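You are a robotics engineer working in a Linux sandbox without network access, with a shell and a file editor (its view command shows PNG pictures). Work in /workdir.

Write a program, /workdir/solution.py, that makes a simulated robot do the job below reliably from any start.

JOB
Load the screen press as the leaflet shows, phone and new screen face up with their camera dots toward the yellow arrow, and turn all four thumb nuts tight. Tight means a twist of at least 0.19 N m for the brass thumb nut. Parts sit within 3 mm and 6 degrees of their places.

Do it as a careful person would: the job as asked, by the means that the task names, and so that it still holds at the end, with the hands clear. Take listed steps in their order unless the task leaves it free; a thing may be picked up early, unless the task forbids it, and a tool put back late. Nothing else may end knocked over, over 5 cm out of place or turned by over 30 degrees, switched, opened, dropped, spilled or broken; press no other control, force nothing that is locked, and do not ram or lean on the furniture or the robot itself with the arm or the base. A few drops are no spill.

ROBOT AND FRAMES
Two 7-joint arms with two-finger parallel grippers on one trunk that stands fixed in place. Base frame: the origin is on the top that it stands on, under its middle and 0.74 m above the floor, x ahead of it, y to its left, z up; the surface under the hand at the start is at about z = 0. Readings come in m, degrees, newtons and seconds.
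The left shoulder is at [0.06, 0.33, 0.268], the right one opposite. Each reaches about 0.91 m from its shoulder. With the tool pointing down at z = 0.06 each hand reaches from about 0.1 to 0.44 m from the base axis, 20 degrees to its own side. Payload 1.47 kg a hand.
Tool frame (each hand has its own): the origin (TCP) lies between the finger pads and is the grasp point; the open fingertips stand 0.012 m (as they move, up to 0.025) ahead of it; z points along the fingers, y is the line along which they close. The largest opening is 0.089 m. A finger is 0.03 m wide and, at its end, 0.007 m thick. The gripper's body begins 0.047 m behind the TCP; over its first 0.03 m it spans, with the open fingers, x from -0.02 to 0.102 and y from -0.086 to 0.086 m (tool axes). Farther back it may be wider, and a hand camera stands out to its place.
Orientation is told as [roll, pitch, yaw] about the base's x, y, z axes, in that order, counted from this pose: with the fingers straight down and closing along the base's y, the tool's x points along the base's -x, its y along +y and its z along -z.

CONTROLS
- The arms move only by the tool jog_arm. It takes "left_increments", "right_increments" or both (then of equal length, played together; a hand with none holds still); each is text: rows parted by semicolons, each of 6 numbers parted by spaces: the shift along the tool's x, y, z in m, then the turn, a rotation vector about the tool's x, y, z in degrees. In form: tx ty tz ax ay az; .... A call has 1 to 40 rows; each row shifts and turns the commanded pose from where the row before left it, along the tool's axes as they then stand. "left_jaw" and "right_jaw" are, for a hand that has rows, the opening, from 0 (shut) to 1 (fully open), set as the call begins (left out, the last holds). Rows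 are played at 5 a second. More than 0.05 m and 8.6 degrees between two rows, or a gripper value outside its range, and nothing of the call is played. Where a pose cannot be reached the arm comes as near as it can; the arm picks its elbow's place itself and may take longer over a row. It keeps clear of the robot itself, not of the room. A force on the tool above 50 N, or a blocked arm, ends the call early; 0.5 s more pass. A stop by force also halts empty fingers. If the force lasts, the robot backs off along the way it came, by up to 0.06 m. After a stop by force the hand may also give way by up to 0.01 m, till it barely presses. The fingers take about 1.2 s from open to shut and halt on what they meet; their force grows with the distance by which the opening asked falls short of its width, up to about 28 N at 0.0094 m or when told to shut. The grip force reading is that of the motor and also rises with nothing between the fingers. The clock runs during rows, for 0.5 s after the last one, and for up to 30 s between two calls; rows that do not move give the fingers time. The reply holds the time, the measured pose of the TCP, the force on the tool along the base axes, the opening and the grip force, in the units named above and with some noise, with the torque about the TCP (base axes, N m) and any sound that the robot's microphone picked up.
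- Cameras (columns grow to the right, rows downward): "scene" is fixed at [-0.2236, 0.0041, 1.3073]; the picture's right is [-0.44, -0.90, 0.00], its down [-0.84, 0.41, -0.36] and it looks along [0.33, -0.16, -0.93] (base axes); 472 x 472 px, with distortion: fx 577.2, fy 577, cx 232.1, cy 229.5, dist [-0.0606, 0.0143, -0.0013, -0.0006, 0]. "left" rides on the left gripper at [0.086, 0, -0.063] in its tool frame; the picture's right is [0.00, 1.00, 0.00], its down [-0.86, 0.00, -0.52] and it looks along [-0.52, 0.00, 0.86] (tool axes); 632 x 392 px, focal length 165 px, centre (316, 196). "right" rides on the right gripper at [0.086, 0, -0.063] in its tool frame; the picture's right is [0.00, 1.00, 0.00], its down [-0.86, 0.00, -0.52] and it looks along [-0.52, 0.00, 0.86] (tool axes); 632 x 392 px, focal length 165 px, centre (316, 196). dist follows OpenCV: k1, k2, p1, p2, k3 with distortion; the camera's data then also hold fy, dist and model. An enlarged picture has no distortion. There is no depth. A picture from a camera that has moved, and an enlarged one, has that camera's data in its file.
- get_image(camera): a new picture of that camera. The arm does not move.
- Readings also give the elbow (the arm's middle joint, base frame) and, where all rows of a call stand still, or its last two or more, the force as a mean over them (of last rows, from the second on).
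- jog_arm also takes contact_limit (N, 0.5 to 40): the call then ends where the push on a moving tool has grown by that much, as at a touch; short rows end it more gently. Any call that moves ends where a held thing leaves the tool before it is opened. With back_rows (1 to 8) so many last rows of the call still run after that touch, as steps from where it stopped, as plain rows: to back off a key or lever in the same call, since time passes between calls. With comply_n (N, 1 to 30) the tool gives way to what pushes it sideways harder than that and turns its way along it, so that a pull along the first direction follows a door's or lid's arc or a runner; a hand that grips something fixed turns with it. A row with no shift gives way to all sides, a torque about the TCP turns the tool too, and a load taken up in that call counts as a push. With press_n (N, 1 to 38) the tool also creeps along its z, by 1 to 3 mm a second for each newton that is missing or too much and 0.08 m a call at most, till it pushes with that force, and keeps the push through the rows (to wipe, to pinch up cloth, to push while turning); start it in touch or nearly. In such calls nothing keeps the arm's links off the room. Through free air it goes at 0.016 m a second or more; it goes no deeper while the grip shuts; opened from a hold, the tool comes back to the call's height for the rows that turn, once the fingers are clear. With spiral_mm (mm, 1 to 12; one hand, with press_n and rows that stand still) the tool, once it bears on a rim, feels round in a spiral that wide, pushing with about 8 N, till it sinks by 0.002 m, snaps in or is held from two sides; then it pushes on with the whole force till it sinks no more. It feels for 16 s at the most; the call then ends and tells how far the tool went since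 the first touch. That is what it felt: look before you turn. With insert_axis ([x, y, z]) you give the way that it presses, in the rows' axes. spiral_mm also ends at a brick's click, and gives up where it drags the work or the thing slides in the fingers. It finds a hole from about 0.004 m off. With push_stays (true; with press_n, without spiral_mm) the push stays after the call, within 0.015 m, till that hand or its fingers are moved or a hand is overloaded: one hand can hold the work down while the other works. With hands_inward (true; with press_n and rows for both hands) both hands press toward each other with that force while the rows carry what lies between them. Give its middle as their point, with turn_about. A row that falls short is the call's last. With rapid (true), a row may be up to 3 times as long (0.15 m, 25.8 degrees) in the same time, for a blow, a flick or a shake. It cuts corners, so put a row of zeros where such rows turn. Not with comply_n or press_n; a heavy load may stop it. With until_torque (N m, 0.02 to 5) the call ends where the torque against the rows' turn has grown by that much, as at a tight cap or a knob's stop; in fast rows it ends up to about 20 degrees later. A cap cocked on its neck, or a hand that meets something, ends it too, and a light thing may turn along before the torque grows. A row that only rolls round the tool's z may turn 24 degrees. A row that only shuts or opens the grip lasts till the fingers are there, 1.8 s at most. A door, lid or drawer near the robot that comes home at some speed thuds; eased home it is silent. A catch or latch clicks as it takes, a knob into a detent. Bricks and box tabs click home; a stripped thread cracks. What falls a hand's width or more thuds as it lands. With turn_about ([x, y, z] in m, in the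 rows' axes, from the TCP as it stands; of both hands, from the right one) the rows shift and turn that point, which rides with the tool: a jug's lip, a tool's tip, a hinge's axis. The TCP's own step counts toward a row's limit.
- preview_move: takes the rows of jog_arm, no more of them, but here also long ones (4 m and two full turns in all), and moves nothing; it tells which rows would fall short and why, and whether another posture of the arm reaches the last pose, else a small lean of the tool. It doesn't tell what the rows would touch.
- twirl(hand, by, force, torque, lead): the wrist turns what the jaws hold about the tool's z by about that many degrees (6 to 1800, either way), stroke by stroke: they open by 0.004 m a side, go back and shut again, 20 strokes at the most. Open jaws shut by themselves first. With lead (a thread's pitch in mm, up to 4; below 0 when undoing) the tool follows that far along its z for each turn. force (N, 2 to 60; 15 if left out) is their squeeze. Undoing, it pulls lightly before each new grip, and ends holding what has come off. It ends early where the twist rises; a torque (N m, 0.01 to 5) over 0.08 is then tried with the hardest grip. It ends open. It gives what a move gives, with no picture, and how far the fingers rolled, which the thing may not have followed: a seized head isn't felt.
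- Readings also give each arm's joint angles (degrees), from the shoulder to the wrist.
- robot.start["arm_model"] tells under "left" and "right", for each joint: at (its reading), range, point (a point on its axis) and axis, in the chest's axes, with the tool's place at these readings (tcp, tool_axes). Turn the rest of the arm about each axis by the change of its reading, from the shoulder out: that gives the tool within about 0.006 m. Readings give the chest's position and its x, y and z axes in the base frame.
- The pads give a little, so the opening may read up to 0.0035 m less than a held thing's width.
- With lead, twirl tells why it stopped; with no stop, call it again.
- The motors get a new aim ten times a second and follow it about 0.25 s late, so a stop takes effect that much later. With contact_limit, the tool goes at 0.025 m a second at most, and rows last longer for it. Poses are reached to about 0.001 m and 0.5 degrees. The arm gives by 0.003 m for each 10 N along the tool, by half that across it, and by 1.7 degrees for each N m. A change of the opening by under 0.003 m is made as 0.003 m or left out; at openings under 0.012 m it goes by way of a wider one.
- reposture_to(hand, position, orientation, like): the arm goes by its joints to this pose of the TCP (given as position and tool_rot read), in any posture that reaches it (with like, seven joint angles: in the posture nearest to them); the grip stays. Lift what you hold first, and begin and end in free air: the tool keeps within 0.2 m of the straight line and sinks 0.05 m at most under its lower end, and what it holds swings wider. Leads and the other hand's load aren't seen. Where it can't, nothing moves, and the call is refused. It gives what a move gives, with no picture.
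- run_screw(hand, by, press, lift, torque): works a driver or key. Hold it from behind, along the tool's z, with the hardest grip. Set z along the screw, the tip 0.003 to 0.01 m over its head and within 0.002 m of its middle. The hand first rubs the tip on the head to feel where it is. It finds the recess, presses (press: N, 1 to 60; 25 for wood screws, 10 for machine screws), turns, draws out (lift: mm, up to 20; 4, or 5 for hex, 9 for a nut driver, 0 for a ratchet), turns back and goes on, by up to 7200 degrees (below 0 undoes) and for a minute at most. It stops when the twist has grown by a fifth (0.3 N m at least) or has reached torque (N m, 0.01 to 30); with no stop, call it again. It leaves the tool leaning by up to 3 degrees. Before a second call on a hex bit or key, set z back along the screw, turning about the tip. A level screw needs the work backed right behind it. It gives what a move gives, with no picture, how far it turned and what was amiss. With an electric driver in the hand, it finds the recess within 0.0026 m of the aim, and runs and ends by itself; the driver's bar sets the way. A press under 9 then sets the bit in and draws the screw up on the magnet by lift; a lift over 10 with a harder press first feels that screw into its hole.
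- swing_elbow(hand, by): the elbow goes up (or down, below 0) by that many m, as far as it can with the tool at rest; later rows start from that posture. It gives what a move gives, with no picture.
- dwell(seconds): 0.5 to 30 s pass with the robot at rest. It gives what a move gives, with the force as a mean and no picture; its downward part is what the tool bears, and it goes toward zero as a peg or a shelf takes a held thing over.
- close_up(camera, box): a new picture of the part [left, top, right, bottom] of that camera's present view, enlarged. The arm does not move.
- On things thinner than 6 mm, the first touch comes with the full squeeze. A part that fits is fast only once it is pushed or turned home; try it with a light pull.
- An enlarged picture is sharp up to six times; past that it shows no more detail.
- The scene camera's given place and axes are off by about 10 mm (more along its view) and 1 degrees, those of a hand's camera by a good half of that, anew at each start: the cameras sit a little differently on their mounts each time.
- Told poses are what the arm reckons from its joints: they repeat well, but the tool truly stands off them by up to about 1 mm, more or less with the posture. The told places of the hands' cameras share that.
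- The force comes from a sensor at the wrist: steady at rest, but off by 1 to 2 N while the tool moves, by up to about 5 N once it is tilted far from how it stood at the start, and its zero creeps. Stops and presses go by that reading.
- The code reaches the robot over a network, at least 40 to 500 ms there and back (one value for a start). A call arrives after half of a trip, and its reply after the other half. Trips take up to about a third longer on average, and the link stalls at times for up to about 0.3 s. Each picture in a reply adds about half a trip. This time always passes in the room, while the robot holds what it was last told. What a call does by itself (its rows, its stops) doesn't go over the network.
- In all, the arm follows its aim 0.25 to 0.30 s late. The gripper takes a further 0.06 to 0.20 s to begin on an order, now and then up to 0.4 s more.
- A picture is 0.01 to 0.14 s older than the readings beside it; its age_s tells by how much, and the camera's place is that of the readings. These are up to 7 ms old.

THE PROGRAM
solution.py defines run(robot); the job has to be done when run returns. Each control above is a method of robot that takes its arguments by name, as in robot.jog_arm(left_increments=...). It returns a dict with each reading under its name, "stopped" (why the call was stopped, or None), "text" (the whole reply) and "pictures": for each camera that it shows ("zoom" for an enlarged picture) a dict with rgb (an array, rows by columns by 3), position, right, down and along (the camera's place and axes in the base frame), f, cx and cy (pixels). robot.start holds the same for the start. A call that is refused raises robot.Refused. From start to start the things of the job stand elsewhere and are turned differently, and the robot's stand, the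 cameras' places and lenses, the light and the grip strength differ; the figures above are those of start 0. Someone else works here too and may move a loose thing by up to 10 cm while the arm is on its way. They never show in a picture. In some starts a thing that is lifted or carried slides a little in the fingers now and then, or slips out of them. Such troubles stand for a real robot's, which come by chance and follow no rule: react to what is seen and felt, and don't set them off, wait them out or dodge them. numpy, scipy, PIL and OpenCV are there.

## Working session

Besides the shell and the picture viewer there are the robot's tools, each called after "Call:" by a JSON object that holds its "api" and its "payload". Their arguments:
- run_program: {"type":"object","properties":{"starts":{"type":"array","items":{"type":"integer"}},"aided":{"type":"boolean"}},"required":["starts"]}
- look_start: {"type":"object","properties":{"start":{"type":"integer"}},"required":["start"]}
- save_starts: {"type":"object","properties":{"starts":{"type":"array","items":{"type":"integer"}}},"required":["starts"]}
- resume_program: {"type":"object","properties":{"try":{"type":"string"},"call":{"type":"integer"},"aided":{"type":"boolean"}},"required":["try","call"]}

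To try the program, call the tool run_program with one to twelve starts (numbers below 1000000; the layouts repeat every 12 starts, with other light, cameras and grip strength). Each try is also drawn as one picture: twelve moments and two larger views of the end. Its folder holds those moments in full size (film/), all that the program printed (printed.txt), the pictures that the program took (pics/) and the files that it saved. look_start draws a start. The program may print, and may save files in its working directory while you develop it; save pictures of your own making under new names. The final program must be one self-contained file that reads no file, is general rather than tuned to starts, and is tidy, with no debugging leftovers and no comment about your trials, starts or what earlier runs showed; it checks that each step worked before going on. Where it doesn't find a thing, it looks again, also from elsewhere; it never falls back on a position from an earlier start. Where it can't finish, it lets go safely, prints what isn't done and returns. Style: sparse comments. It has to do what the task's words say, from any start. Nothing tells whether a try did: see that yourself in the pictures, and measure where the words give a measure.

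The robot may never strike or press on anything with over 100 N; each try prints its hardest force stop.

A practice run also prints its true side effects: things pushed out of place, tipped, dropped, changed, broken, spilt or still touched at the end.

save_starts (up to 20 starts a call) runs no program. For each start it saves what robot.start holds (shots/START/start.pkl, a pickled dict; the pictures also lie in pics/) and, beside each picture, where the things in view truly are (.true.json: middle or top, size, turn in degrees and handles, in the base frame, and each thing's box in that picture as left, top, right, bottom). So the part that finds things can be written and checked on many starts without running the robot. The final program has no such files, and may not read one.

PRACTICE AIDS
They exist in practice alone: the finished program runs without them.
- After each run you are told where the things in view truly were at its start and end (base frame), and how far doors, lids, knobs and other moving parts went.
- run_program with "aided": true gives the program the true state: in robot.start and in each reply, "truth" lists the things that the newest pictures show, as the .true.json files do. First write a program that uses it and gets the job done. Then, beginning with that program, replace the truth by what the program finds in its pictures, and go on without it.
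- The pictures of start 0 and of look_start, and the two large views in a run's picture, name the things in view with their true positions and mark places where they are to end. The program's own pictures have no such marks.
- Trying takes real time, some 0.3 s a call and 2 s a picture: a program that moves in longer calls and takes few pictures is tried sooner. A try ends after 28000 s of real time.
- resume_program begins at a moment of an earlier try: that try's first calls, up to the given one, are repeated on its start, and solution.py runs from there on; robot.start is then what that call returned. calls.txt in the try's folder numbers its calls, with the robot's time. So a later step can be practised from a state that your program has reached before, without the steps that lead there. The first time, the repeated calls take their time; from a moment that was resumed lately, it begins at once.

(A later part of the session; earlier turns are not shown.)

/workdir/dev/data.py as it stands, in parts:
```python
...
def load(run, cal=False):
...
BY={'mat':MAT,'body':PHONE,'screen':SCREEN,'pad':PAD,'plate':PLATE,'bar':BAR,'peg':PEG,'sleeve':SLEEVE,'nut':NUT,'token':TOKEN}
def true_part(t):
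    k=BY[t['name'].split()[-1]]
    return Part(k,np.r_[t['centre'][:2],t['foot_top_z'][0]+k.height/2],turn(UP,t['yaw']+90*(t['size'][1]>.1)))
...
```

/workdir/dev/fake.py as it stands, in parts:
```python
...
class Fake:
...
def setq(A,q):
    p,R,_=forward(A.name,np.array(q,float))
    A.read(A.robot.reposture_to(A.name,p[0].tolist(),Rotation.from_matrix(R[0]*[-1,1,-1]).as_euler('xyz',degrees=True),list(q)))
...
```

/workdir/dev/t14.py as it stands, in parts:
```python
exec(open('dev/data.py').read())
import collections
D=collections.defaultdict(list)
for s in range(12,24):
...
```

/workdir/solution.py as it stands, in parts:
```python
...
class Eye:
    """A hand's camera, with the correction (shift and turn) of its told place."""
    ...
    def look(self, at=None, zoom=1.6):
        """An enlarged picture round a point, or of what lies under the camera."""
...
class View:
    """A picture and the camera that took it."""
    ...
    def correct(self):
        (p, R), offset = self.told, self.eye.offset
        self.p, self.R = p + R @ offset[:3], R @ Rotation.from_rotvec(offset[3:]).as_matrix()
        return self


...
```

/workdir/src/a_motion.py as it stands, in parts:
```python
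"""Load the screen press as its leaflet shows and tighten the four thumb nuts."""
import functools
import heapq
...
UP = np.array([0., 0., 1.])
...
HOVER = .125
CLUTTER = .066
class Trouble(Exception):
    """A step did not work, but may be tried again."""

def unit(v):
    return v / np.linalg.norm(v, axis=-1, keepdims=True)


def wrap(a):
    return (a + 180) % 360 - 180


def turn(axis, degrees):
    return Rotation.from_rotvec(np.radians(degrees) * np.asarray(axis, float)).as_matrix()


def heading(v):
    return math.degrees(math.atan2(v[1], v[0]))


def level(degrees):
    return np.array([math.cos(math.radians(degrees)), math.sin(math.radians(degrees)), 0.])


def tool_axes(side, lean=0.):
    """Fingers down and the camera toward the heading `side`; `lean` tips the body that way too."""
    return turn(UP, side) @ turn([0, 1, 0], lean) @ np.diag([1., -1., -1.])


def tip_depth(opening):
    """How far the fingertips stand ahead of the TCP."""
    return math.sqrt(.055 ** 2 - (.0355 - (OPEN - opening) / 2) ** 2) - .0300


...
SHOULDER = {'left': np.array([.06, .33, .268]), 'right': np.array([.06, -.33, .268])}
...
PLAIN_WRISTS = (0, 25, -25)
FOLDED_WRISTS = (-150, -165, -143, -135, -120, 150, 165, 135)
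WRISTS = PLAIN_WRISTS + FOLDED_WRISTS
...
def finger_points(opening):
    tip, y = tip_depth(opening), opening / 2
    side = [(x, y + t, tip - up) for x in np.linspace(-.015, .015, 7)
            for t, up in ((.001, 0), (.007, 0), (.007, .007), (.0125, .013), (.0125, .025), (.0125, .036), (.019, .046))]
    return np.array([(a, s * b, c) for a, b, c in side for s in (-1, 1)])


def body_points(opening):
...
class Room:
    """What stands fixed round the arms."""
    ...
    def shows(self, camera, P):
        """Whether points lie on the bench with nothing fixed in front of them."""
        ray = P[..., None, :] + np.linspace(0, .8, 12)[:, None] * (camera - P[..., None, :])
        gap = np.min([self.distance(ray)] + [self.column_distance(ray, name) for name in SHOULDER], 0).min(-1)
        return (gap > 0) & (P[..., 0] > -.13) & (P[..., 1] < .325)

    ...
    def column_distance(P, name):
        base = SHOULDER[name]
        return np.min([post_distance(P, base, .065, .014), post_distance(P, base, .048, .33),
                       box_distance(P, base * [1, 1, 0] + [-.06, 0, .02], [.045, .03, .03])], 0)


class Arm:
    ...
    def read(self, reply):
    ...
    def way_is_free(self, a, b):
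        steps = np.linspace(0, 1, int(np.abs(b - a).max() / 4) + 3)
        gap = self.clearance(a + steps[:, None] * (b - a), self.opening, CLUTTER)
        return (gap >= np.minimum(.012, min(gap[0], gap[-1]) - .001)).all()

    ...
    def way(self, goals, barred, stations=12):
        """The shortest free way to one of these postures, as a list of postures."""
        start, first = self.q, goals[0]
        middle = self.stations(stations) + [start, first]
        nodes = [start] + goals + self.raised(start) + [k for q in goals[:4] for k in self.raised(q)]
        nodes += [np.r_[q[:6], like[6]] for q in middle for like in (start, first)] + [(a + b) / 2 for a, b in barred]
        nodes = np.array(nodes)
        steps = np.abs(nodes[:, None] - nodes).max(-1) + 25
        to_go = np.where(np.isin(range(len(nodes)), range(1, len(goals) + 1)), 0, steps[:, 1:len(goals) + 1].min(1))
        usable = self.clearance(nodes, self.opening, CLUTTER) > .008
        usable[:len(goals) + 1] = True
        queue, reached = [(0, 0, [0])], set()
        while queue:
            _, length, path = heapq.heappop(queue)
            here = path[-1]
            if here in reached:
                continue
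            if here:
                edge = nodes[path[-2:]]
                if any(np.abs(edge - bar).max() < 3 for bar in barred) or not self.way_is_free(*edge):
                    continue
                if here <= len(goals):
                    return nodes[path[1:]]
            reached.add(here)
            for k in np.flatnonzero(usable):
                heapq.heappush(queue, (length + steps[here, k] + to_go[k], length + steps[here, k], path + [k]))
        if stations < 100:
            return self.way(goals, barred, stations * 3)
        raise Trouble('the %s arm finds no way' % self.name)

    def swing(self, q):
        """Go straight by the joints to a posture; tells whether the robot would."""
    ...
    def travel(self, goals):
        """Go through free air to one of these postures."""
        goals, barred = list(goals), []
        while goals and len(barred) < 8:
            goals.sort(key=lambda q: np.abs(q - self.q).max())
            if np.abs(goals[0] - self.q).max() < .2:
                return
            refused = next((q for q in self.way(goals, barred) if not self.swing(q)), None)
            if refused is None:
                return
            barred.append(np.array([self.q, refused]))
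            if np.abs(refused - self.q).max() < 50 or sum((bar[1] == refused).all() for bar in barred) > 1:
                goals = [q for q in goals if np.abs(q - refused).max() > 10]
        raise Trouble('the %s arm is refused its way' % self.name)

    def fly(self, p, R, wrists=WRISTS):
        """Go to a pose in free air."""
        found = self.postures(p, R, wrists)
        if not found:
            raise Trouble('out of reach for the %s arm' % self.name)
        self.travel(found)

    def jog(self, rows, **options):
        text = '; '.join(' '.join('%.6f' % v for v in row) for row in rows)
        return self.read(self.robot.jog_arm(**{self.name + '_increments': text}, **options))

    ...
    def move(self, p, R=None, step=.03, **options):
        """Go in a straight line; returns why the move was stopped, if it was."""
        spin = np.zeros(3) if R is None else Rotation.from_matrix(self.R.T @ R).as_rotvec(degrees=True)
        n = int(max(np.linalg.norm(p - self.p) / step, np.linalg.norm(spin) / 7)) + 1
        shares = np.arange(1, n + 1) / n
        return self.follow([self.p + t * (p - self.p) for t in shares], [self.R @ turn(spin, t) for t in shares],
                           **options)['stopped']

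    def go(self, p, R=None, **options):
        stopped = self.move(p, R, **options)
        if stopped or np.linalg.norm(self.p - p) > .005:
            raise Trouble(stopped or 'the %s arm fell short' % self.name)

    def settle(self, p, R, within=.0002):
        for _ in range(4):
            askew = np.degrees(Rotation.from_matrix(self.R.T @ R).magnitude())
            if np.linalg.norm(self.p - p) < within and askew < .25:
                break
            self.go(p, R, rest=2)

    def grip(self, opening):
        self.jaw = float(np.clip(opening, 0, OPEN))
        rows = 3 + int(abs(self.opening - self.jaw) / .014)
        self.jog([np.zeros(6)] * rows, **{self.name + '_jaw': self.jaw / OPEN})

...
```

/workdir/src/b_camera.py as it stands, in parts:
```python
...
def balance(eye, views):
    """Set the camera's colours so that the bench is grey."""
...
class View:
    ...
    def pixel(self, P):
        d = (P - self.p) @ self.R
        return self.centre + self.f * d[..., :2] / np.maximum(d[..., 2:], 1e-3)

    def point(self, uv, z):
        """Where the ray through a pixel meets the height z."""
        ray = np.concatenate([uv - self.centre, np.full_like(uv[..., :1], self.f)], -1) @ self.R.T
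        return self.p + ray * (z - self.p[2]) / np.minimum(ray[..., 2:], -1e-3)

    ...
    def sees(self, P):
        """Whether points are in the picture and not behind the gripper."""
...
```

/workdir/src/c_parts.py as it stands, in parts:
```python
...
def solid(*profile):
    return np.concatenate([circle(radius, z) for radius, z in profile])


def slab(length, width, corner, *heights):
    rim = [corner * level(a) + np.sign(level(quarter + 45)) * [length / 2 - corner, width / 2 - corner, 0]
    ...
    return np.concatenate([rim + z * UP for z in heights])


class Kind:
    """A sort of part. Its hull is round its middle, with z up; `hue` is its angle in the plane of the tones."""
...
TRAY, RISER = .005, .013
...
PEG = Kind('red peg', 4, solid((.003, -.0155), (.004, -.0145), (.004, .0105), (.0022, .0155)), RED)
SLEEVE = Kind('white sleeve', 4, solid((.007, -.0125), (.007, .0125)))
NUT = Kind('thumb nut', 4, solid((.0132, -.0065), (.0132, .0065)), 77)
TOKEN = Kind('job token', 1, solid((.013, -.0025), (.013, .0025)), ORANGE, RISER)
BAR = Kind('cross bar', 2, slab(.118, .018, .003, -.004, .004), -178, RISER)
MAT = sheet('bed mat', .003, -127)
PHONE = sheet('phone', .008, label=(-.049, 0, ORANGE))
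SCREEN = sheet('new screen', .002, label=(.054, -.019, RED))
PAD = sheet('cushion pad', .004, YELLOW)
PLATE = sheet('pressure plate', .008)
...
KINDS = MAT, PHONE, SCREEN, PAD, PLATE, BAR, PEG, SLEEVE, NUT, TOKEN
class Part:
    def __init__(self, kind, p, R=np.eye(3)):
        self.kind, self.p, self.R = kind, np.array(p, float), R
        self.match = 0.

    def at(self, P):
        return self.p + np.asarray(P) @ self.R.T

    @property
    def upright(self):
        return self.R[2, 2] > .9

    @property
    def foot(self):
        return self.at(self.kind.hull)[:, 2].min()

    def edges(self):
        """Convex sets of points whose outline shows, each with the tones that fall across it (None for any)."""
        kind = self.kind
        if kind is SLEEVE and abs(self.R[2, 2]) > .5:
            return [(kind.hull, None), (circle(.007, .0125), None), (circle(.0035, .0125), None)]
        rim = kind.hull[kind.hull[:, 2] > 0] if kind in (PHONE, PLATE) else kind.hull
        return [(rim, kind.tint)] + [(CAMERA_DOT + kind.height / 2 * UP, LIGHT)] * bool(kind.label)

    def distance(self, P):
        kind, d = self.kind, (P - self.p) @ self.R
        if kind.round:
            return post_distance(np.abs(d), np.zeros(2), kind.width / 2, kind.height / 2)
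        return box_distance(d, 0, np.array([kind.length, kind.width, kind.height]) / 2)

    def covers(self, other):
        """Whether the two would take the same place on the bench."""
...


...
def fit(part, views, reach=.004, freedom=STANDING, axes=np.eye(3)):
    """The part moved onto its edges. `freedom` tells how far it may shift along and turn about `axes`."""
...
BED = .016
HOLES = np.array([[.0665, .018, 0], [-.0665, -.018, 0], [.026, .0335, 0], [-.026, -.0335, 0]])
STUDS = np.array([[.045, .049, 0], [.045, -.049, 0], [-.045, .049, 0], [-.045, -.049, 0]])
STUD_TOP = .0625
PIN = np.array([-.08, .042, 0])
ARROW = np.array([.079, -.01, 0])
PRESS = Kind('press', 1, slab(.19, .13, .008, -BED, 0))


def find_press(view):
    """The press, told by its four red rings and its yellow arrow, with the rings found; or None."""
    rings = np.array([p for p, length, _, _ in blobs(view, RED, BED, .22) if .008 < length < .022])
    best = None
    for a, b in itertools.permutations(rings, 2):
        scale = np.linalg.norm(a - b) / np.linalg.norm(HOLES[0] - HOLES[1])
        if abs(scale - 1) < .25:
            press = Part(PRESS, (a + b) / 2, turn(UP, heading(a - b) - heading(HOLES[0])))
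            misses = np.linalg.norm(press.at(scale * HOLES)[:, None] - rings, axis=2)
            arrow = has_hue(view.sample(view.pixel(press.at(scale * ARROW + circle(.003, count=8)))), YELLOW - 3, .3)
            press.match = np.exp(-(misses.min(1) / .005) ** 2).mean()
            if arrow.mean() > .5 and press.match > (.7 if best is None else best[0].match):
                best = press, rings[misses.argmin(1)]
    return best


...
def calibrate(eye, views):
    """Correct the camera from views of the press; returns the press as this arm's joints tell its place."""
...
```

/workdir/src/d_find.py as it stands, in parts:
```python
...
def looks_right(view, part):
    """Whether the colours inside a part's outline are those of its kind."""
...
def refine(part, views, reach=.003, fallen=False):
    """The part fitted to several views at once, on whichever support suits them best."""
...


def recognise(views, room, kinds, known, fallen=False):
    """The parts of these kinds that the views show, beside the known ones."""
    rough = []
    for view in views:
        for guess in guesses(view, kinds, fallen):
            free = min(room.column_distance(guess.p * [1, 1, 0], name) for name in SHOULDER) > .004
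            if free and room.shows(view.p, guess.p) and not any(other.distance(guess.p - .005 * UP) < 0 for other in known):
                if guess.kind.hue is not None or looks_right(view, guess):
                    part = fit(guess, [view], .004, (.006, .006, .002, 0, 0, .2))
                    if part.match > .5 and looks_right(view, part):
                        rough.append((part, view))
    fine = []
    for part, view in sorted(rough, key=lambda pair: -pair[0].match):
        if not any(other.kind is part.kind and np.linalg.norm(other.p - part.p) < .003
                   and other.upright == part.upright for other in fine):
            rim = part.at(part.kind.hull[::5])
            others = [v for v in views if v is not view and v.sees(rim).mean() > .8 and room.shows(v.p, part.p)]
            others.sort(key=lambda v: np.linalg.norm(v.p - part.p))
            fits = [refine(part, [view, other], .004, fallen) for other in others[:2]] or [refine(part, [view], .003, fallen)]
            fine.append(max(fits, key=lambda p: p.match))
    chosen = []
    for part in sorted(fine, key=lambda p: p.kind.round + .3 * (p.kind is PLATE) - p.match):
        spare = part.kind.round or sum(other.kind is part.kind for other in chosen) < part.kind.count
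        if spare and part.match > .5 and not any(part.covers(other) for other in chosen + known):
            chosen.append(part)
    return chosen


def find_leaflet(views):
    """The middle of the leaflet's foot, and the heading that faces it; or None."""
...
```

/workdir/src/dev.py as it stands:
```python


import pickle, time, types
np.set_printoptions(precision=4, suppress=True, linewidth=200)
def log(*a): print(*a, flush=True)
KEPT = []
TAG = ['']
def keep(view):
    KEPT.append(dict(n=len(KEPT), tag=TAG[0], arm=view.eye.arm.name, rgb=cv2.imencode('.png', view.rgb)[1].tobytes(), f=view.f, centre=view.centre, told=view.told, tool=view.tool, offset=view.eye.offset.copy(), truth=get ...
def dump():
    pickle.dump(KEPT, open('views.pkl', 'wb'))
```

```bash
cd /workdir; python - <<'E'
s=open('src/d_find.py').read()
s=s.replace('''            free = min(room.column_distance(guess.p * [1, 1, 0], name) for name in SHOULDER) > .004
            if free and room.shows(view.p, guess.p) and not any(other.distance(guess.p - .005 * UP) < 0 for other in known):
                if guess.kind.hue is not None or looks_right(view, guess):
                    part = fit(guess, [view], .004, (.006, .006, .002, 0, 0, .2))
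                    if part.match > .5 and looks_right(view, part):
                        rough.append((part, view))
''','''            if in_sight(view, guess, room, known) and (guess.kind.hue is not None or looks_right(view, guess)):
                part = fit(guess, [view], .004, (.006, .006, .002, 0, 0, .2))
                if part.match > .5 and looks_right(view, part):
                    rough.append((part, view))
''')
s=s.replace('''            rim = part.at(part.kind.hull[::5])
            others = [v for v in views if v is not view and v.sees(rim).mean() > .8 and room.shows(v.p, part.p)]
''','''            others = [v for v in views if v is not view and in_sight(v, part, room, known)]
''')
s=s.replace('''def recognise(''','''def in_sight(view, part, room, known):
    ray = view.point(view.pixel(part.p) + np.zeros((16, 1)), np.linspace(part.p[2], CLUTTER, 16)[:, None])
    return (view.sees(part.at(part.kind.hull[::5])).mean() > .7 and room.shows(view.p, part.p)
            and all(room.column_distance(part.p * [1, 1, 0], name) > .004 for name in SHOULDER)
            and all(other.distance(ray).min() > 0 for other in known))


def recognise(''')
open('src/d_find.py','w').write(s)
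s=open('src/c_parts.py').read()
s=s.replace('''PRESS = Kind('press', 1, slab(.19, .13, .008, -BED, 0))
''','''PRESS = Kind('press', 1, slab(.19, .13, .008, -2 * BED, 0))
STUD = Kind('stud', 4, solid((.003, BED - STUD_TOP), (.003, STUD_TOP - BED)))
''')
s=s.replace("slab(.19, .13, .008, -2 * BED, 0))","slab(.19, .13, .008, -BED, 0))")
s=s.replace('''        kind, d = self.kind, (P - self.p) @ self.R
''','''        kind = self.kind
        d = (P - self.p) @ self.R - (kind.hull[:, 2].max() - kind.height / 2) * UP
''')
s=s.replace('''    @property
    def upright(self):''','''    def within(self, frame):
        """This part, given in the frame of another part or of a tool, in the base frame."""
        return Part(self.kind, frame.p + frame.R @ self.p, frame.R @ self.R)

    def seen_from(self, frame):
        return Part(self.kind, (self.p - frame.p) @ frame.R, frame.R.T @ self.R)

    @property
    def upright(self):''')
open('src/c_parts.py','w').write(s)
E
cat > src/e_job.py <<'E'


# ---------------------------------------------------------------- grips

Pose = collections.namedtuple('Pose', 'p R')
Approach = collections.namedtuple('Approach', 'arm p R opening postures')
BITE = {PEG: .015, SLEEVE: .013, NUT: .003}
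SMALL_LEANS, LARGE_LEANS = (5, -5, 9, -9), (-18, 18, -30, -42, -55)


def grip_pose(part, side, lean):
    """The tool's pose for gripping a part across its width."""
    kind, R = part.kind, tool_axes(side, lean)
    corner = .012 * np.clip(lean / 35, -1, 1) * (abs(lean) > 10)
    bite = BITE.get(kind, min(.001, kind.height - .0037)) if part.upright else 0
    lowest = TRAY * (part.foot > TRAY / 2) + .001 + (.015 - abs(corner)) * abs(level(lean)[1])
    return Pose(np.r_[part.p[:2], max(part.foot + bite, lowest)] - R @ [corner, 0, tip_depth(kind.width)], R)


def hover_over(p, R):
    """Where the tool waits for a pose: a little above it, and from there back along the fingers."""
    near = p + .025 * UP
    return near + R[:, 2] * (max(HOVER, p[2] + .055) - near[2]) / R[2, 2]


def finger_room(pose, opening, parts):
    P = pose.p + np.r_[finger_points(opening), body_points(opening)] @ pose.R.T
    return min([part.distance(P).min() for part in parts if np.linalg.norm(part.p - pose.p) < .25], default=1.)


def zoom_for(kind, near):
    return (3.6 if near else 2.4) if kind.round else (1.2 if near else 1.7)


class Hand(Arm):
    """An arm with its camera, its own measure of the press, and the part that it holds, in the tool's frame."""

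    def __init__(self, robot, name, room):
        super().__init__(robot, name, room)
        self.eye = Eye(self)
        self.usual = PLAIN_WRISTS if name == 'left' else FOLDED_WRISTS[:4]
        self.press = self.held = self.first_sight = None

    def hold(self, part):
        self.held = part
        self.load = np.empty((0, 3)) if part is None else part.at(part.kind.hull[::3])

    def approach(self, pose, opening, wrists):
        """The postures from which the tool can go down to a pose; or None."""
        p, R = pose
        found = []
        for swivel in wrists:
            for q in self.postures(hover_over(p, R), R, [swivel], opening):
                below = [k for at in (p + .025 * UP, p) for k in self.postures(at, R, [swivel], opening)]
                if sum(np.abs(k - q).max() < 45 for k in below) == 2:
                    found.append(q)
            if found:
                return Approach(self, p, R, opening, found)

    def can_go(self, *places):
        """Whether the robot itself finds a way by these places in reach."""
        rows = '; '.join('%.5f %.5f %.5f 0 0 0' % tuple((b - a) @ self.R) for a, b in zip((self.p,) + places, places))
        text = self.robot.preview_move(**{self.name + '_increments': rows})['text']
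        if 'fall short' in text: log('preview', text[:300])  #DEV
        return 'fall short' not in text

    def second_sight(self, at, zoom):
        """A view with the hand rolled aside, if there is room for that."""
        for roll in (80, -80, 50, -50):
            q = self.q + np.r_[np.zeros(6), roll]
            if abs(q[6]) < 165 and self.way_is_free(self.q, q) and self.swing(q):
                return [self.eye.look(at, zoom)]
        return []

    def sight_held(self, reach=.003):
        """The held part as the camera shows it now, in the tool's frame."""
        part = self.held.within(self)
        view = self.eye.look(part.p, zoom_for(part.kind, True))
        freedom = (.003, .0005, .0005, 0, .02, 0) if part.kind.round else (.003, .0005, .002, .005, .05, .01)
        seen = fit(part, [view], reach, freedom, self.R)
        held = seen.seen_from(self)
        held.match = seen.match
        log('   held', ((held.p - self.held.p) * 1e3).round(2), Rotation.from_matrix(held.R @ self.held.R.T).as_rotvec(degrees=True).round(1), round(held.match, 2), self.opening)  #DEV
        return held


# ---------------------------------------------------------------- the job

def places():
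    """Where the parts belong, in the frame of the press and in the order of the leaflet."""
    yield from (Part(PEG, hole + (PEG.height / 2 - .01) * UP) for hole in HOLES)
    top = 0
    for kind in MAT, PHONE, SCREEN, PAD, PLATE:
        yield Part(kind, (top + kind.height / 2) * UP)
        top += kind.height
    yield from (Part(SLEEVE, stud + SLEEVE.height / 2 * UP) for stud in STUDS)
    yield from (Part(BAR, [x, 0, top + BAR.height / 2], turn(UP, 90)) for x in STUDS[::2, 0])
    yield from (Part(NUT, stud + (top + BAR.height + NUT.height / 2) * UP) for stud in STUDS)
    yield Part(TOKEN, PIN + TOKEN.height / 2 * UP)


OUTLOOKS = {'left': [(.28, -.08), (.28, .14), (.13, .12)],
            'right': [(.36, -.54), (.19, -.52), (.28, -.27), (.13, -.16)]}
TWIST = .27


class Job:
    def __init__(self, robot):
        self.robot, self.room = robot, Room()
        self.left, self.right = self.arms = [Hand(robot, name, self.room) for name in SHOULDER]
        self.left.other, self.right.other = self.right, self.left
        self.todo, self.fitted = list(places()), []
        self.loose, self.failed, self.overview = [], [], []

    def use(self, arm):
        arm.other.park()
        return arm

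    def fixtures(self, arm):
        return [arm.press] + [part.within(arm.press) for part in [Part(STUD, stud) for stud in STUDS] + self.fitted]

    # -------- looking round

    def survey(self):
        first = [View(self.robot.start['pictures'][arm.name], arm.eye) for arm in self.arms]
        for arm in self.arms:
            self.use(arm)
            TAG[0] = 'survey'  #DEV
            views = [view for x, y in OUTLOOKS[arm.name] for view in self.look_from(arm, [x, y, .2], 0)]
            balance(arm.eye, views)
            self.overview += views
            self.measure_press(arm)
        for view in first + self.overview:
            view.correct()
        self.room.leaflet = find_leaflet(first)
        self.note(self.overview, KINDS)

    def look_from(self, arm, p, side, at=None, zoom=1.6, wrists=None):
        for some in [wrists] if wrists else [arm.usual, WRISTS]:
            postures = arm.postures(p, tool_axes(side), some)
            if postures:
                try:
                    arm.travel(postures)
                    return [arm.eye.look(at, zoom)]
                except Unreachable:
                    pass
        return []

    def measure_press(self, arm):
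        found = [pair[0] for pair in map(find_press, self.overview) if pair]
        press = arm.other.press or max(found, key=lambda part: part.match, default=None)
        if press is None:
            raise Trouble('the press is not to be seen')
        views = []
        TAG[0] = 'press'  #DEV
        for k in range(8):
            p = press.p + .04 * level(135 * k + 45) + (.105 + .04 * (k % 2)) * UP
            views += self.look_from(arm, p, 45 * k, press.p, 1.8, arm.usual[:1])
        arm.press = calibrate(arm.eye, views)

    def note(self, views, kinds, fallen=False):
        """Bring the list of loose parts up to date from these views; returns the parts seen."""
        found = recognise(views, self.room, kinds, self.fixtures(views[0].eye.arm), fallen)
        found = [new for new in found if not any(new.covers(old) for old in self.loose
                                                 if old.kind is not new.kind and not old.kind.round)]
        self.loose = found + [old for old in self.loose if not any(old.covers(new) for new in found)]
        return found

    def search(self, kind, near):
        """Look over the bench for a missing part, beginning where it was last seen."""
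        spots = [np.array([x, y, .2]) for x in (.12, .24, .36) for y in np.arange(-.62, .25, .12)]
        TAG[0] = 'search'  #DEV
        for p in sorted(spots, key=lambda p: np.linalg.norm((p - near)[:2])):
            arm = self.use(self.left if p[1] > -.13 else self.right)
            views = []
            for side in 0, 110, 250:
                views += self.look_from(arm, p - .06 * level(side), side, p * [1, 1, 0])
            if views and any(part.kind is kind for part in self.note(views, {place.kind for place in self.todo}, True)):
                return
        raise Hopeless('no %s is to be found' % kind.name)

    # -------- planning

    def placings(self, arm, held, target, others, wrists):
        """The ways to bring a held part to a pose, those with most room for the fingers first."""
        kind, options = held.kind, []
        for angle in range(0, 360, 10 if kind.round else 360 if kind.label else 180):
            R = turn(UP, angle) @ target.R @ held.R.T
            pose = Pose(target.p - R @ held.p, R)
            gap = min(finger_room(pose, kind.width + slack, others) for slack in (0, .005))
            if gap > .0008:
                options.append((-min(gap, .008), len(options), pose))
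        for _, _, pose in sorted(options):
            way = arm.approach(pose, kind.width + .005, wrists)
            if way and not self.has_failed(arm, pose):
                yield way

    def seatings(self, arm, held, place):
        target = place.within(arm.press)
        if place.kind is NUT:
            target.p[2] = STUD_TOP + NUT.height / 2 - .002
        others = [part for part in self.fixtures(arm)[1:] if place.kind.round or part.kind.round]
        return self.placings(arm, held, target, others, arm.usual)

    def has_failed(self, arm, pose):
        return any(way.arm is arm and np.linalg.norm(way.p - pose.p) < .012
                   and Rotation.from_matrix(way.R.T @ pose.R).magnitude() < .15 for way in self.failed)

    def grips(self, arm, part, leans):
        """The ways to grip a part, the better ones first."""
        kind, options = part.kind, []
        others = [other for other in self.loose if other is not part] + self.fixtures(arm)
        axis = heading(part.R[:, 0 if part.upright else 2])
        for side, lean in itertools.product(range(0, 360, 15) if kind.round and part.upright else (axis, axis + 180), leans):
            pose = grip_pose(part, side, lean)
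            gap, slack = max((min(finger_room(pose, kind.width + slack, others), slack / 2), slack) for slack in (.013, .008))
            if gap > .0025 and not self.has_failed(arm, pose):
                cost = abs(lean) / 10 - gap * 1000 + abs(wrap(side - heading(arm.R[:, 0]))) / 180
                options.append((cost, len(options), pose, kind.width + slack))
        for wrists in arm.usual, WRISTS:
            for _, _, pose, opening in sorted(options):
                way = arm.approach(pose, opening, wrists)
                if way:
                    yield way

    def plan_grip(self, part, place):
        """A way to grip a part, and whether the part can go straight to its place so."""
        arms = sorted(self.arms, key=lambda arm: np.linalg.norm(part.p - SHOULDER[arm.name]) + .05 * (arm is self.right))
        if part.upright:
            for leans, arm in itertools.product([(0,)] + [SMALL_LEANS] * (part.kind is not NUT), arms):
                for way in itertools.islice(self.grips(self.use(arm), part, leans), 4):
                    if any(self.seatings(arm, part.seen_from(way), place)):
                        return way, True
        for arm in arms:
            for way in self.grips(self.use(arm), part, (0,) + SMALL_LEANS[2:] + LARGE_LEANS):
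                return way, False
        raise Unreachable('no way to grip the %s' % part.kind.name)

    # -------- picking up

    def go_over(self, way):
        arm = way.arm
        try:
            if arm.held is None and arm.opening > way.opening:
                arm.grip(way.opening)
            arm.travel(way.postures)
            if arm.held is None and abs(arm.jaw - way.opening) > .002:
                arm.grip(way.opening)
            if not arm.can_go(way.p + .025 * UP, way.p):
                raise Unreachable('the %s arm would fall short' % arm.name)
        except Unreachable:
            self.failed.append(way)
            raise

    def examine(self, part, way):
        """Look at a part from two sides; returns it as now seen, and the views."""
        arm, kind = way.arm, part.kind
        self.go_over(way)
        TAG[0] = 'hover ' + kind.name  #DEV
        views = [arm.eye.look(part.p, zoom_for(kind, False))] + arm.second_sight(part.p, zoom_for(kind, False))
        self.loose.remove(part)
        kinds = {place.kind for place in self.todo if place.kind.round or place.kind is kind}
        found = [new for new in self.note(views, kinds, not part.upright) if new.kind is kind and new.covers(part)]
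        if not found:
            found = [refine(part, views, .005, True)]
            if found[0].match < .55 or not looks_right(views[0], found[0]):
                raise Trouble('the %s is not where it was' % kind.name)
            self.loose += found
        return found[0], views

    def pick(self, part, place):
        """Take a part up; tells whether it can go straight to its place."""
        kind, seen_by = part.kind, None
        for _ in range(4):
            way, direct = self.plan_grip(part, place)
            if way.arm is seen_by and min(np.abs(q - way.arm.q)[:6].max() for q in way.postures) < 20:
                break
            old = part  #DEV
            (part, views), seen_by = self.examine(part, way), way.arm
            log('  seen', way.arm.name, part.p.round(4), ((part.p - old.p) * 1e3).round(1), round(part.match, 2), len(views))  #DEV
        arm, side, lean = way.arm, heading(way.R[:, 0]), -math.degrees(math.asin(way.R[2, 0]))
        self.go_over(way)
        arm.go(way.p + (part.at(kind.hull)[:, 2].max() + .035 - way.p[2]) * UP, way.R)
        TAG[0] = 'near ' + kind.name  #DEV
        view = arm.eye.look(part.p, zoom_for(kind, True))
        check, seen = fit(part, [view]), fit(part, views + [view], .002, (.003, .003, .0005, 0, 0, .1))
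        log('  near', round(side), round(lean), direct, ((check.p - part.p) * 1e3).round(1), round(check.match, 2), ((seen.p - part.p) * 1e3).round(1), round(seen.match, 2), arm.q.round())  #DEV
        if check.match < .45 or np.linalg.norm((check.p - part.p)[:2]) > .003:
            raise Trouble('the %s has moved' % kind.name)
        if not (kind.round and part.upright):
            side += wrap(heading(seen.R[:, 0]) - heading(part.R[:, 0]))
        p, R = grip_pose(seen, side, lean)
        arm.settle(np.r_[p[:2], arm.p[2]], R, .0004)
        if arm.move(p, R, contact_limit=4):
            self.failed.append(way)
            raise Trouble('the fingers meet something beside the %s' % kind.name)
        arm.settle(p, R)
        held = seen.seen_from(arm)
        arm.grip(kind.width - (.005 if kind.height < .005 else .0065))
        if not -.0036 < arm.opening - kind.width < .0015:
            arm.grip(way.opening)
            self.failed.append(way)
            raise Trouble('the fingers do not close on the %s' % kind.name)
        if not (kind.round and part.upright):
            axis = held.R[:, 0 if part.upright else 2]
            held.R = Rotation.align_vectors(axis * [1, 0, 1], axis)[0].as_matrix() @ held.R
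        held.p[1] = 0
        arm.hold(held)
        self.loose.remove(part)
        TAG[0] = 'gripped ' + kind.name  #DEV
        arm.first_sight = arm.sight_held()
        self.rise(arm)
        return arm, direct

    def rise(self, arm):
        """Leave the parts below by the way of the approach."""
        if arm.p[2] < HOVER - .005:
            hover = hover_over(arm.p, arm.R)
            arm.move(arm.p + .025 * UP, step=.012)
            arm.move(hover)

    # -------- setting down

    def seat(self, arm, place):
        kind = place.kind
        way = next(self.seatings(arm, arm.held, place), None)
        if way is None:
            raise Trouble('no way to seat the %s' % kind.name)
        self.go_over(way)
        p, R = way.p, way.R
        guide = {PEG: BED, TOKEN: BED + .012, SLEEVE: STUD_TOP, BAR: STUD_TOP, NUT: STUD_TOP}.get(kind, BED + .021)
        entry = max(guide + .003 - arm.held.within(way).foot, .005)
        arm.go(p + entry * UP, R)
        arm.settle(p + entry * UP, R)
        TAG[0] = 'entry ' + kind.name  #DEV
        arm.sight_held()
        short = self.lower(arm, p, R, kind)
        log('  seated', round(heading(R[:, 0])), 'short %.1f' % (short * 1e3), arm.q.round())  #DEV
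        if kind is NUT:
            self.tighten(arm, place)
        else:
            arm.grip(way.opening)
        arm.hold(None)
        self.rise(arm)
        TAG[0] = 'check ' + kind.name  #DEV
        target = place.within(arm.press)
        seen = fit(target, [arm.eye.look(target.p, zoom_for(kind, False))], .003, (.003, .003, .0005, 0, 0, .05))
        log('  check', ((seen.p - target.p) * 1e3).round(1), round(seen.match, 2), 't', arm.reply['t'])  #DEV

    def lower(self, arm, p, R, kind):
        """Lower a held part, feeling for its way in; returns by how much it stays short."""
        arm.jog([np.zeros(6)] * 3)
        idle, aim = arm.force, p.copy()
        for k in range(8):
            arm.move(aim - .0015 * UP, R, contact_limit=3 if k == 0 else 5, rest=0)
            arm.jog([np.zeros(6)] * 3)
            push, short = arm.force - idle, arm.p[2] - p[2]
            log('   lower', ((arm.p - p) * 1e3).round(2), push.round(1))  #DEV
            if short < (.0035 if kind in (MAT, SCREEN, PAD) else .002):
                break
            sideways = np.linalg.norm(push[:2])
            if sideways > .6:
                aim[:2] = arm.p[:2] + push[:2] / sideways * (.0003 + .00015 * sideways)
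                arm.move(np.r_[aim[:2], arm.p[2] + .001], R)
            else:
                aim = p + (.0008 + .0001 * k) * level(137 * k)
                arm.move(np.r_[arm.p[:2], arm.p[2] + .003], R)
                arm.settle(np.r_[aim[:2], arm.p[2]], R)
        return short

    def tighten(self, arm, place):
        for _ in range(10):
            reply = arm.read(self.robot.twirl(hand=arm.name, by=1080, force=15, torque=TWIST, lead=1.))
            log('   twirl', arm.p, arm.q.round(), reply['stopped'], reply['text'][-250:].replace('\n', '|'))  #DEV
            if 'torque asked' in reply['text']:
                break
        arm.jaw = arm.opening

    def fit_next(self):
        place = self.todo[0]
        kind, last = place.kind, self.left.press.p
        for _ in range(8):
            try:
                parts = [part for part in self.loose if part.kind is kind]
                if not parts:
                    self.search(kind, last)
                    continue
                part = max(parts, key=lambda part: part.match)
                last = part.p
                log(kind.name, part.p.round(3), round(part.match, 2))  #DEV
                arm, direct = self.pick(part, place)
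                if not direct:
                    raise Hopeless('relocate')
                self.seat(arm, place)
                self.fitted.append(self.todo.pop(0))
                return
            except Trouble as trouble:
                log('TROUBLE', trouble)  #DEV
                for arm in self.arms:
                    self.rise(arm)
                    if arm.held:
                        raise Hopeless('holding')
        raise Hopeless('the %s does not go in' % kind.name)


def run(robot):
    job = Job(robot)
    try:
        job.survey()
        while job.todo:
            job.fit_next()
        for arm in job.arms:
            arm.park()
    except (Trouble, Hopeless) as trouble:
        print('Not done:', trouble)
    finally:  #DEV
        dump()  #DEV
E
python - <<'E'
s=open('/workdir/src/a_motion.py').read()
s=s.replace("import functools","import collections\nimport functools")
s=s.replace('''def unit(v):''','''class Unreachable(Trouble):
    """The arm has no way to a pose."""


class Hopeless(Exception):
    """The job cannot go on."""


def unit(v):''')
s=s.replace("raise Trouble('the %s arm finds no way'","raise Unreachable('the %s arm finds no way'").replace("raise Trouble('the %s arm is refused its way'","raise Unreachable('the %s arm is refused its way'")
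a=s.index("    def fly("); b=s.index("    def jog(")
s=s[:a]+s[b:]
open('/workdir/src/a_motion.py','w').write(s)
E
cat > build.sh <<'E'
#!/bin/bash
cd /workdir
if [ "$1" = final ]; then cat src/[a-z]_*.py | grep -v '#DEV' > solution.py
else cat src/[a-z]_*.py src/dev.py $1 > solution.py; fi
python -m py_compile solution.py && wc -l solution.py
E
chmod +x build.sh; ./build.sh
cat > dev/t22.py <<'E'
exec(open('dev/data.py').read())
LF=pickle.load(open('dev/leaf.pkl','rb'))
def park(self):
    p = np.array([.32, .37, .17] if self.name == 'left' else [.27, -.55, .16])
    setq(self,[q for side in range(0, 360, 45) for q in self.postures(p, tool_axes(side), (0, -150, 150))][0])
for s in map(int,sys.argv[1:]):
    J=Job(Fake(s%12)); J.room.leaflet=LF[s]
    for a in J.arms[::-1]: a.press=Part(PRESS,[.232,-.172,.016]); park(a)
    J.loose=[true_part(t) for t in pickle.load(open(glob.glob(f'runs/01[23]_start{s}')[0]+'/things.pkl','rb')) if t['name'].split()[-1] in BY]
    for p in J.loose:
        if p.kind.label and p.R[0,0]<0: p.R=p.R@turn(UP,180)
    out=[];t0=time.time()
    for place in list(J.todo):
        c=[p for p in J.loose if p.kind is place.kind]
        if c:
            try:
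                way,direct=J.plan_grip(c[0],place); lean=-math.degrees(math.asin(way.R[2,0]))
                if not direct or abs(lean)>1 or min(abs(wrap(way.arm.swivel(way.postures[0])-u)) for u in way.arm.usual)>3: out.append((place.kind.name,c[0].p.round(3).tolist(),way.arm.name,direct,round(lean),round(way.arm.swivel(way.postures[0]))))
            except Trouble as e: out.append((str(e),c[0].p.round(3).tolist()))
            J.loose.remove(c[0])
        J.fitted.append(place)
    print(s,'%.1fs'%(time.time()-t0),out,flush=True)
E
timeout 550 python dev/t22.py 12 13 14 15 16 17 18 19 20 21 22 23
```

```text
1288 solution.py
12 4.4s [('red peg', [0.144, 0.192, 0.016], 'left', True, 0, -150), ('red peg', [0.35, 0.111, 0.016], 'right', True, 0, 0), ('red peg', [0.068, -0.218, 0.016], 'right', True, -5, -165), ('white sleeve', [0.284, 0.131, 0.012], 'right', True, 0, 0)]
13 1.2s [('job token', [0.146, 0.139, 0.016], 'left', True, 0, -143)]
14 13.9s [('red peg', [0.158, 0.171, 0.016], 'left', True, 0, -150), ('red peg', [0.437, 0.121, 0.016], 'right', True, 0, 0), ('red peg', [0.097, -0.047, 0.016], 'right', True, -9, -135), ('white sleeve', [0.197, 0.182, 0.012], 'left', True, 0, -150), ('white sleeve', [0.143, 0.258, 0.012], 'left', True, 5, 165), ('thumb nut', [-0.013, -0.218, 0.006], 'right', True, 0, 150), ('job token', [0.082, 0.068, 0.016], 'left', True, 5, 0)]
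15 2.7s []
16 4.7s [('red peg', [0.193, 0.211, 0.016], 'left', True, 9, -25), ('white sleeve', [0.001, -0.093, 0.012], 'right', True, 0, 0), ('white sleeve', [0.23, 0.201, 0.012], 'left', True, 0, -143), ('job token', [0.14, 0.151, 0.016], 'left', True, 0, -150)]
17 3.4s [('thumb nut', [0.079, -0.216, 0.006], 'right', False, 9, -149)]
18 5.8s [('bed mat', [0.13, -0.029, 0.014], 'left', True, 5, 25), ('white sleeve', [0.134, 0.153, 0.012], 'right', True, 5, 0)]
19 15.6s [('red peg', [0.207, 0.215, 0.016], 'right', True, 9, -1), ('red peg', [0.085, -0.226, 0.016], 'right', True, 9, -165), ('red peg', [0.071, 0.11, 0.016], 'right', True, 0, 0), ('white sleeve', [0.084, -0.024, 0.012], 'left', False, -42, 17)]
20 2.0s [('white sleeve', [0.219, 0.257, 0.012], 'left', True, 0, -150)]
21 3.9s [('red peg', [0.284, 0.137, 0.016], 'right', True, 0, 0), ('red peg', [0.174, 0.198, 0.016], 'left', True, 9, -25)]
22 25.7s [('red peg', [0.298, 0.224, 0.016], 'left', False, 0, 0), ('red peg', [0.102, -0.222, 0.016], 'right', True, -5, -165), ('white sleeve', [0.099, -0.069, 0.012], 'right', True, 0, 0), ('white sleeve', [0.041, 0.109, 0.012], 'left', True, 0, 135), ('no way to grip the white sleeve', [0.076, -0.023, 0.012])]
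23 4.6s [('red peg', [0.401, 0.182, 0.016], 'right', True, 0, 0), ('thumb nut', [0.034, -0.208, 0.006], 'right', False, 9, -149), ('job token', [0.124, 0.167, 0.016], 'left', True, 0, -150)]
```

```bash
cd /workdir; python - <<'E'
s=open('src/e_job.py').read()
s=s.replace("part = max(parts, key=lambda part: part.match)","part = min(parts, key=lambda part: part.p[1] + (part.match < .62) if kind.round else -part.match)")
open('src/e_job.py','w').write(s)
s=open('src/c_parts.py').read()
s=s.replace("HOLES = np.array([[.0665, .018, 0], [-.0665, -.018, 0], [.026, .0335, 0], [-.026, -.0335, 0]])","HOLES = np.array([[-.0665, -.018, 0], [-.026, -.0335, 0], [.026, .0335, 0], [.0665, .018, 0]])")
s=s.replace("STUDS = np.array([[.045, .049, 0], [.045, -.049, 0], [-.045, .049, 0], [-.045, -.049, 0]])","STUDS = np.array([[-.045, -.049, 0], [.045, -.049, 0], [-.045, .049, 0], [.045, .049, 0]])")
s=s.replace("HOLES[0] - HOLES[1]","HOLES[0] - HOLES[3]")
open('src/c_parts.py','w').write(s)
E
sed -i 's/STUDS\[::2, 0\]/STUDS[:2, 0]/' src/e_job.py; ./build.sh
```

```text
1288 solution.py
```

Call:
{"api": "run_program", "payload": {"starts": [27]}}

```text
start 27: the program ran to its end; ended at 451 s after 318 calls; force stops 0; side effects: none; picture: runs/016_start27/film.png
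truly, at the start (base frame, m): blue bed mat middle [0.149, -0.043, 0.015], turned -99.0 degrees; purple phone body middle [0.164, 0.046, 0.017], turned -99.0 degrees; new glass screen middle [0.185, -0.286, 0.014], turned -90.0 degrees; yellow cushion pad middle [0.185, -0.376, 0.015], turned -90.0 degrees; silver pressure plate middle [0.186, -0.466, 0.017], turned -90.0 degrees; red stop peg middle [0.397, -0.095, 0.016], turned -47.0 degrees; white spacer sleeve middle [0.436, 0.146, 0.012], turned 135.0 degrees; red stop peg middle [0.401, -0.257, 0.016], turned 118.0 degrees; white spacer sleeve middle [0.271, -0.058, 0.012], turned -147.0 degrees; red stop peg middle [0.415, 0.008, 0.016], turned -9.0 degrees; white spacer sleeve middle [0.314, 0.219, 0.012], turned 121.0 degrees; red stop peg middle [0.402, 0.06, 0.016], turned -92.0 degrees; white spacer sleeve middle [0.4, -0.148, 0.012], turned -17.0 degrees; green cross bar middle [0.296, -0.334, 0.017], turned -86.0 degrees; green cross bar middle [0.337, -0.331, 0.017], turned -86.0 degrees; orange job token middle [0.343, 0.159, 0.016], turned -80.0 degrees
truly, at the end (base frame, m): blue bed mat middle [0.231, -0.171, 0.018], turned 90.0 degrees; purple phone body middle [0.232, -0.172, 0.023], turned -90.0 degrees; new glass screen middle [0.232, -0.175, 0.028], turned -92.0 degrees; yellow cushion pad middle [0.185, -0.376, 0.015], turned -90.0 degrees; silver pressure plate middle [0.186, -0.466, 0.017], turned -90.0 degrees; red stop peg middle [0.206, -0.206, 0.022], turned 59.0 degrees; white spacer sleeve middle [0.436, 0.146, 0.012], turned 135.0 degrees; red stop peg middle [0.165, -0.19, 0.022], turned 80.0 degrees; white spacer sleeve middle [0.271, -0.058, 0.012], turned -147.0 degrees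; red stop peg middle [0.258, -0.138, 0.022], turned -84.0 degrees; white spacer sleeve middle [0.314, 0.219, 0.012], turned 121.0 degrees; red stop peg middle [0.298, -0.154, 0.022], turned 163.0 degrees; white spacer sleeve middle [0.4, -0.148, 0.012], turned -17.0 degrees; green cross bar middle [0.296, -0.334, 0.017], turned -86.0 degrees; green cross bar middle [0.337, -0.331, 0.017], turned -86.0 degrees; orange job token middle [0.343, 0.159, 0.016], turned -80.0 degrees
.  0. -0.] 0.39 0.0082
   lower [ 0.57 -0.68  8.56] [-0.1 -0.3  0.2]
   lower [ 0.37 -0.58 -0.34] [ 0.4 -0.7  0.7]
  seated -136 short -0.3 [-52.  14. 103. 157. 152. -30.  33.]
  check [ 0.2  0.7 -0. ] 0.44 t 209.2
red peg [0.414 0.009 0.015] 0.91
  seen left [0.4142 0.0083 0.0164] [ 0.1 -0.8  1. ] 0.79 2
  near -60 0 True [-0.6  1.1 -3.1] 0.89 [ 0.1 -0.1 -0.8] 0.74 [ 41.  16.   1. 126.  -0.  38. -17.]
   held [0.06 0.65 0.11] [ 0.  -0.5  0. ] 0.71 0.0082
   held [0.58 0.3  0.24] [ 0.  -0.1  0. ] 0.7 0.0082
   lower [ 0.39 -0.18 -0.21] [0.3 0.2 0.6]
  seated -139 short -0.2 [ 64.  23.   3. 119.  -2.  38. -71.]
  check [ 0.1  0.3 -0.1] 0.56 t 262.2
red peg [0.402 0.059 0.016] 0.73
  seen left [0.4018 0.0596 0.0161] [-0.1  0.2 -0.1] 0.79 2
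  near -60 0 True [-0.8  1.3 -3. ] 0.92 [ 0.1 -0.1 -0.4] 0.78 [ 37.   9.   1. 136.  -1.  35. -21.]
   held [0.12 0.29 0.18] [-0.  -0.5 -0. ] 0.74 0.0082
   held [0.52 0.2  0.1 ] [-0.   0.2 -0. ] 0.79 0.0082
   lower [ 0.26 -0.36  0.23] [-0.2  0.8  2.6]
  seated -165 short 0.2 [ 61.  28.   3. 112.  -3.  40. -99.]
  check [ 0.5 -0.  -0.1] 0.55 t 310.5
bed mat [ 0.149 -0.043  0.015] 0.91
  seen right [ 0.1489 -0.0428  0.0148] [-0.5  0.3  0. ] 0.86 2
  near -9 0 True [0.2 0.2 0.3] 0.75 [0. 0. 0.] 0.82 [ 18.  27.  68. 136. 139. -41. -54.]
   held [ 0.55 -0.2  -0.47] [0.1 0.1 0.2] 0.73 0.0581
   held [ 1.45  0.56 -0.46] [ 0.   0.8 -0.1] 0.76 0.0581
   lower [0.06 0.46 1.22] [ 0.1 -1.1  0.5]
  seated -180 short 1.2 [-25.  19.  80. 150. 143. -32.  87.]
  check [-1.   1.6  0.2] 0.9 t 365.7
phone [0.163 0.046 0.017] 0.95
  seen left [0.1634 0.0456 0.0167] [ 0.4 -0.1 -0.8] 0.92 2
  near 171 0 True [-0.1 -0.1  0.4] 0.9 [-0.1 -0.1  0.2] 0.9 [  70.  -11.   -0.  163.   -0.   29. -119.]
   held [-0.05 -0.41 -0.04] [-0.1  0.1  0.2] 0.88 0.0581
   held [ 0.1  -0.3  -0.07] [-0.1  0.2  0.1] 0.94 0.0581
   lower [-0.15  0.04  0.09] [ 0.1 -0.1  0.2]
  seated -180 short 0.1 [  70.   27.    1.  114.   -1.   39. -108.]
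  check [-0.1 -0.1  0.1] 0.94 t 415.3
new screen [ 0.184 -0.285  0.014] 0.89
refused right [  61.  -34.  -26.  163.  161.  -50. -129.] [ 61. -34. -26. 163. 161. -50. -79.] [ 0.184 -0.285  0.125]
  seen right [ 0.1844 -0.2847  0.0141] [0.5 0.2 0. ] 0.9 1
  near 0 0 True [ 0.1 -0.3 -0.4] 0.94 [ 0.  -0.1 -0.3] 0.9 [  65.  -18.  -34.  168.  160.  -29. -130.]
   held [-0.18 -0.28 -0.36] [0. 0. 0.] 0.86 0.0581
TROUBLE stopped in row 4 (right hand): the held thing left the tool; the commanded pose is now the measured one
Not done: holding
```

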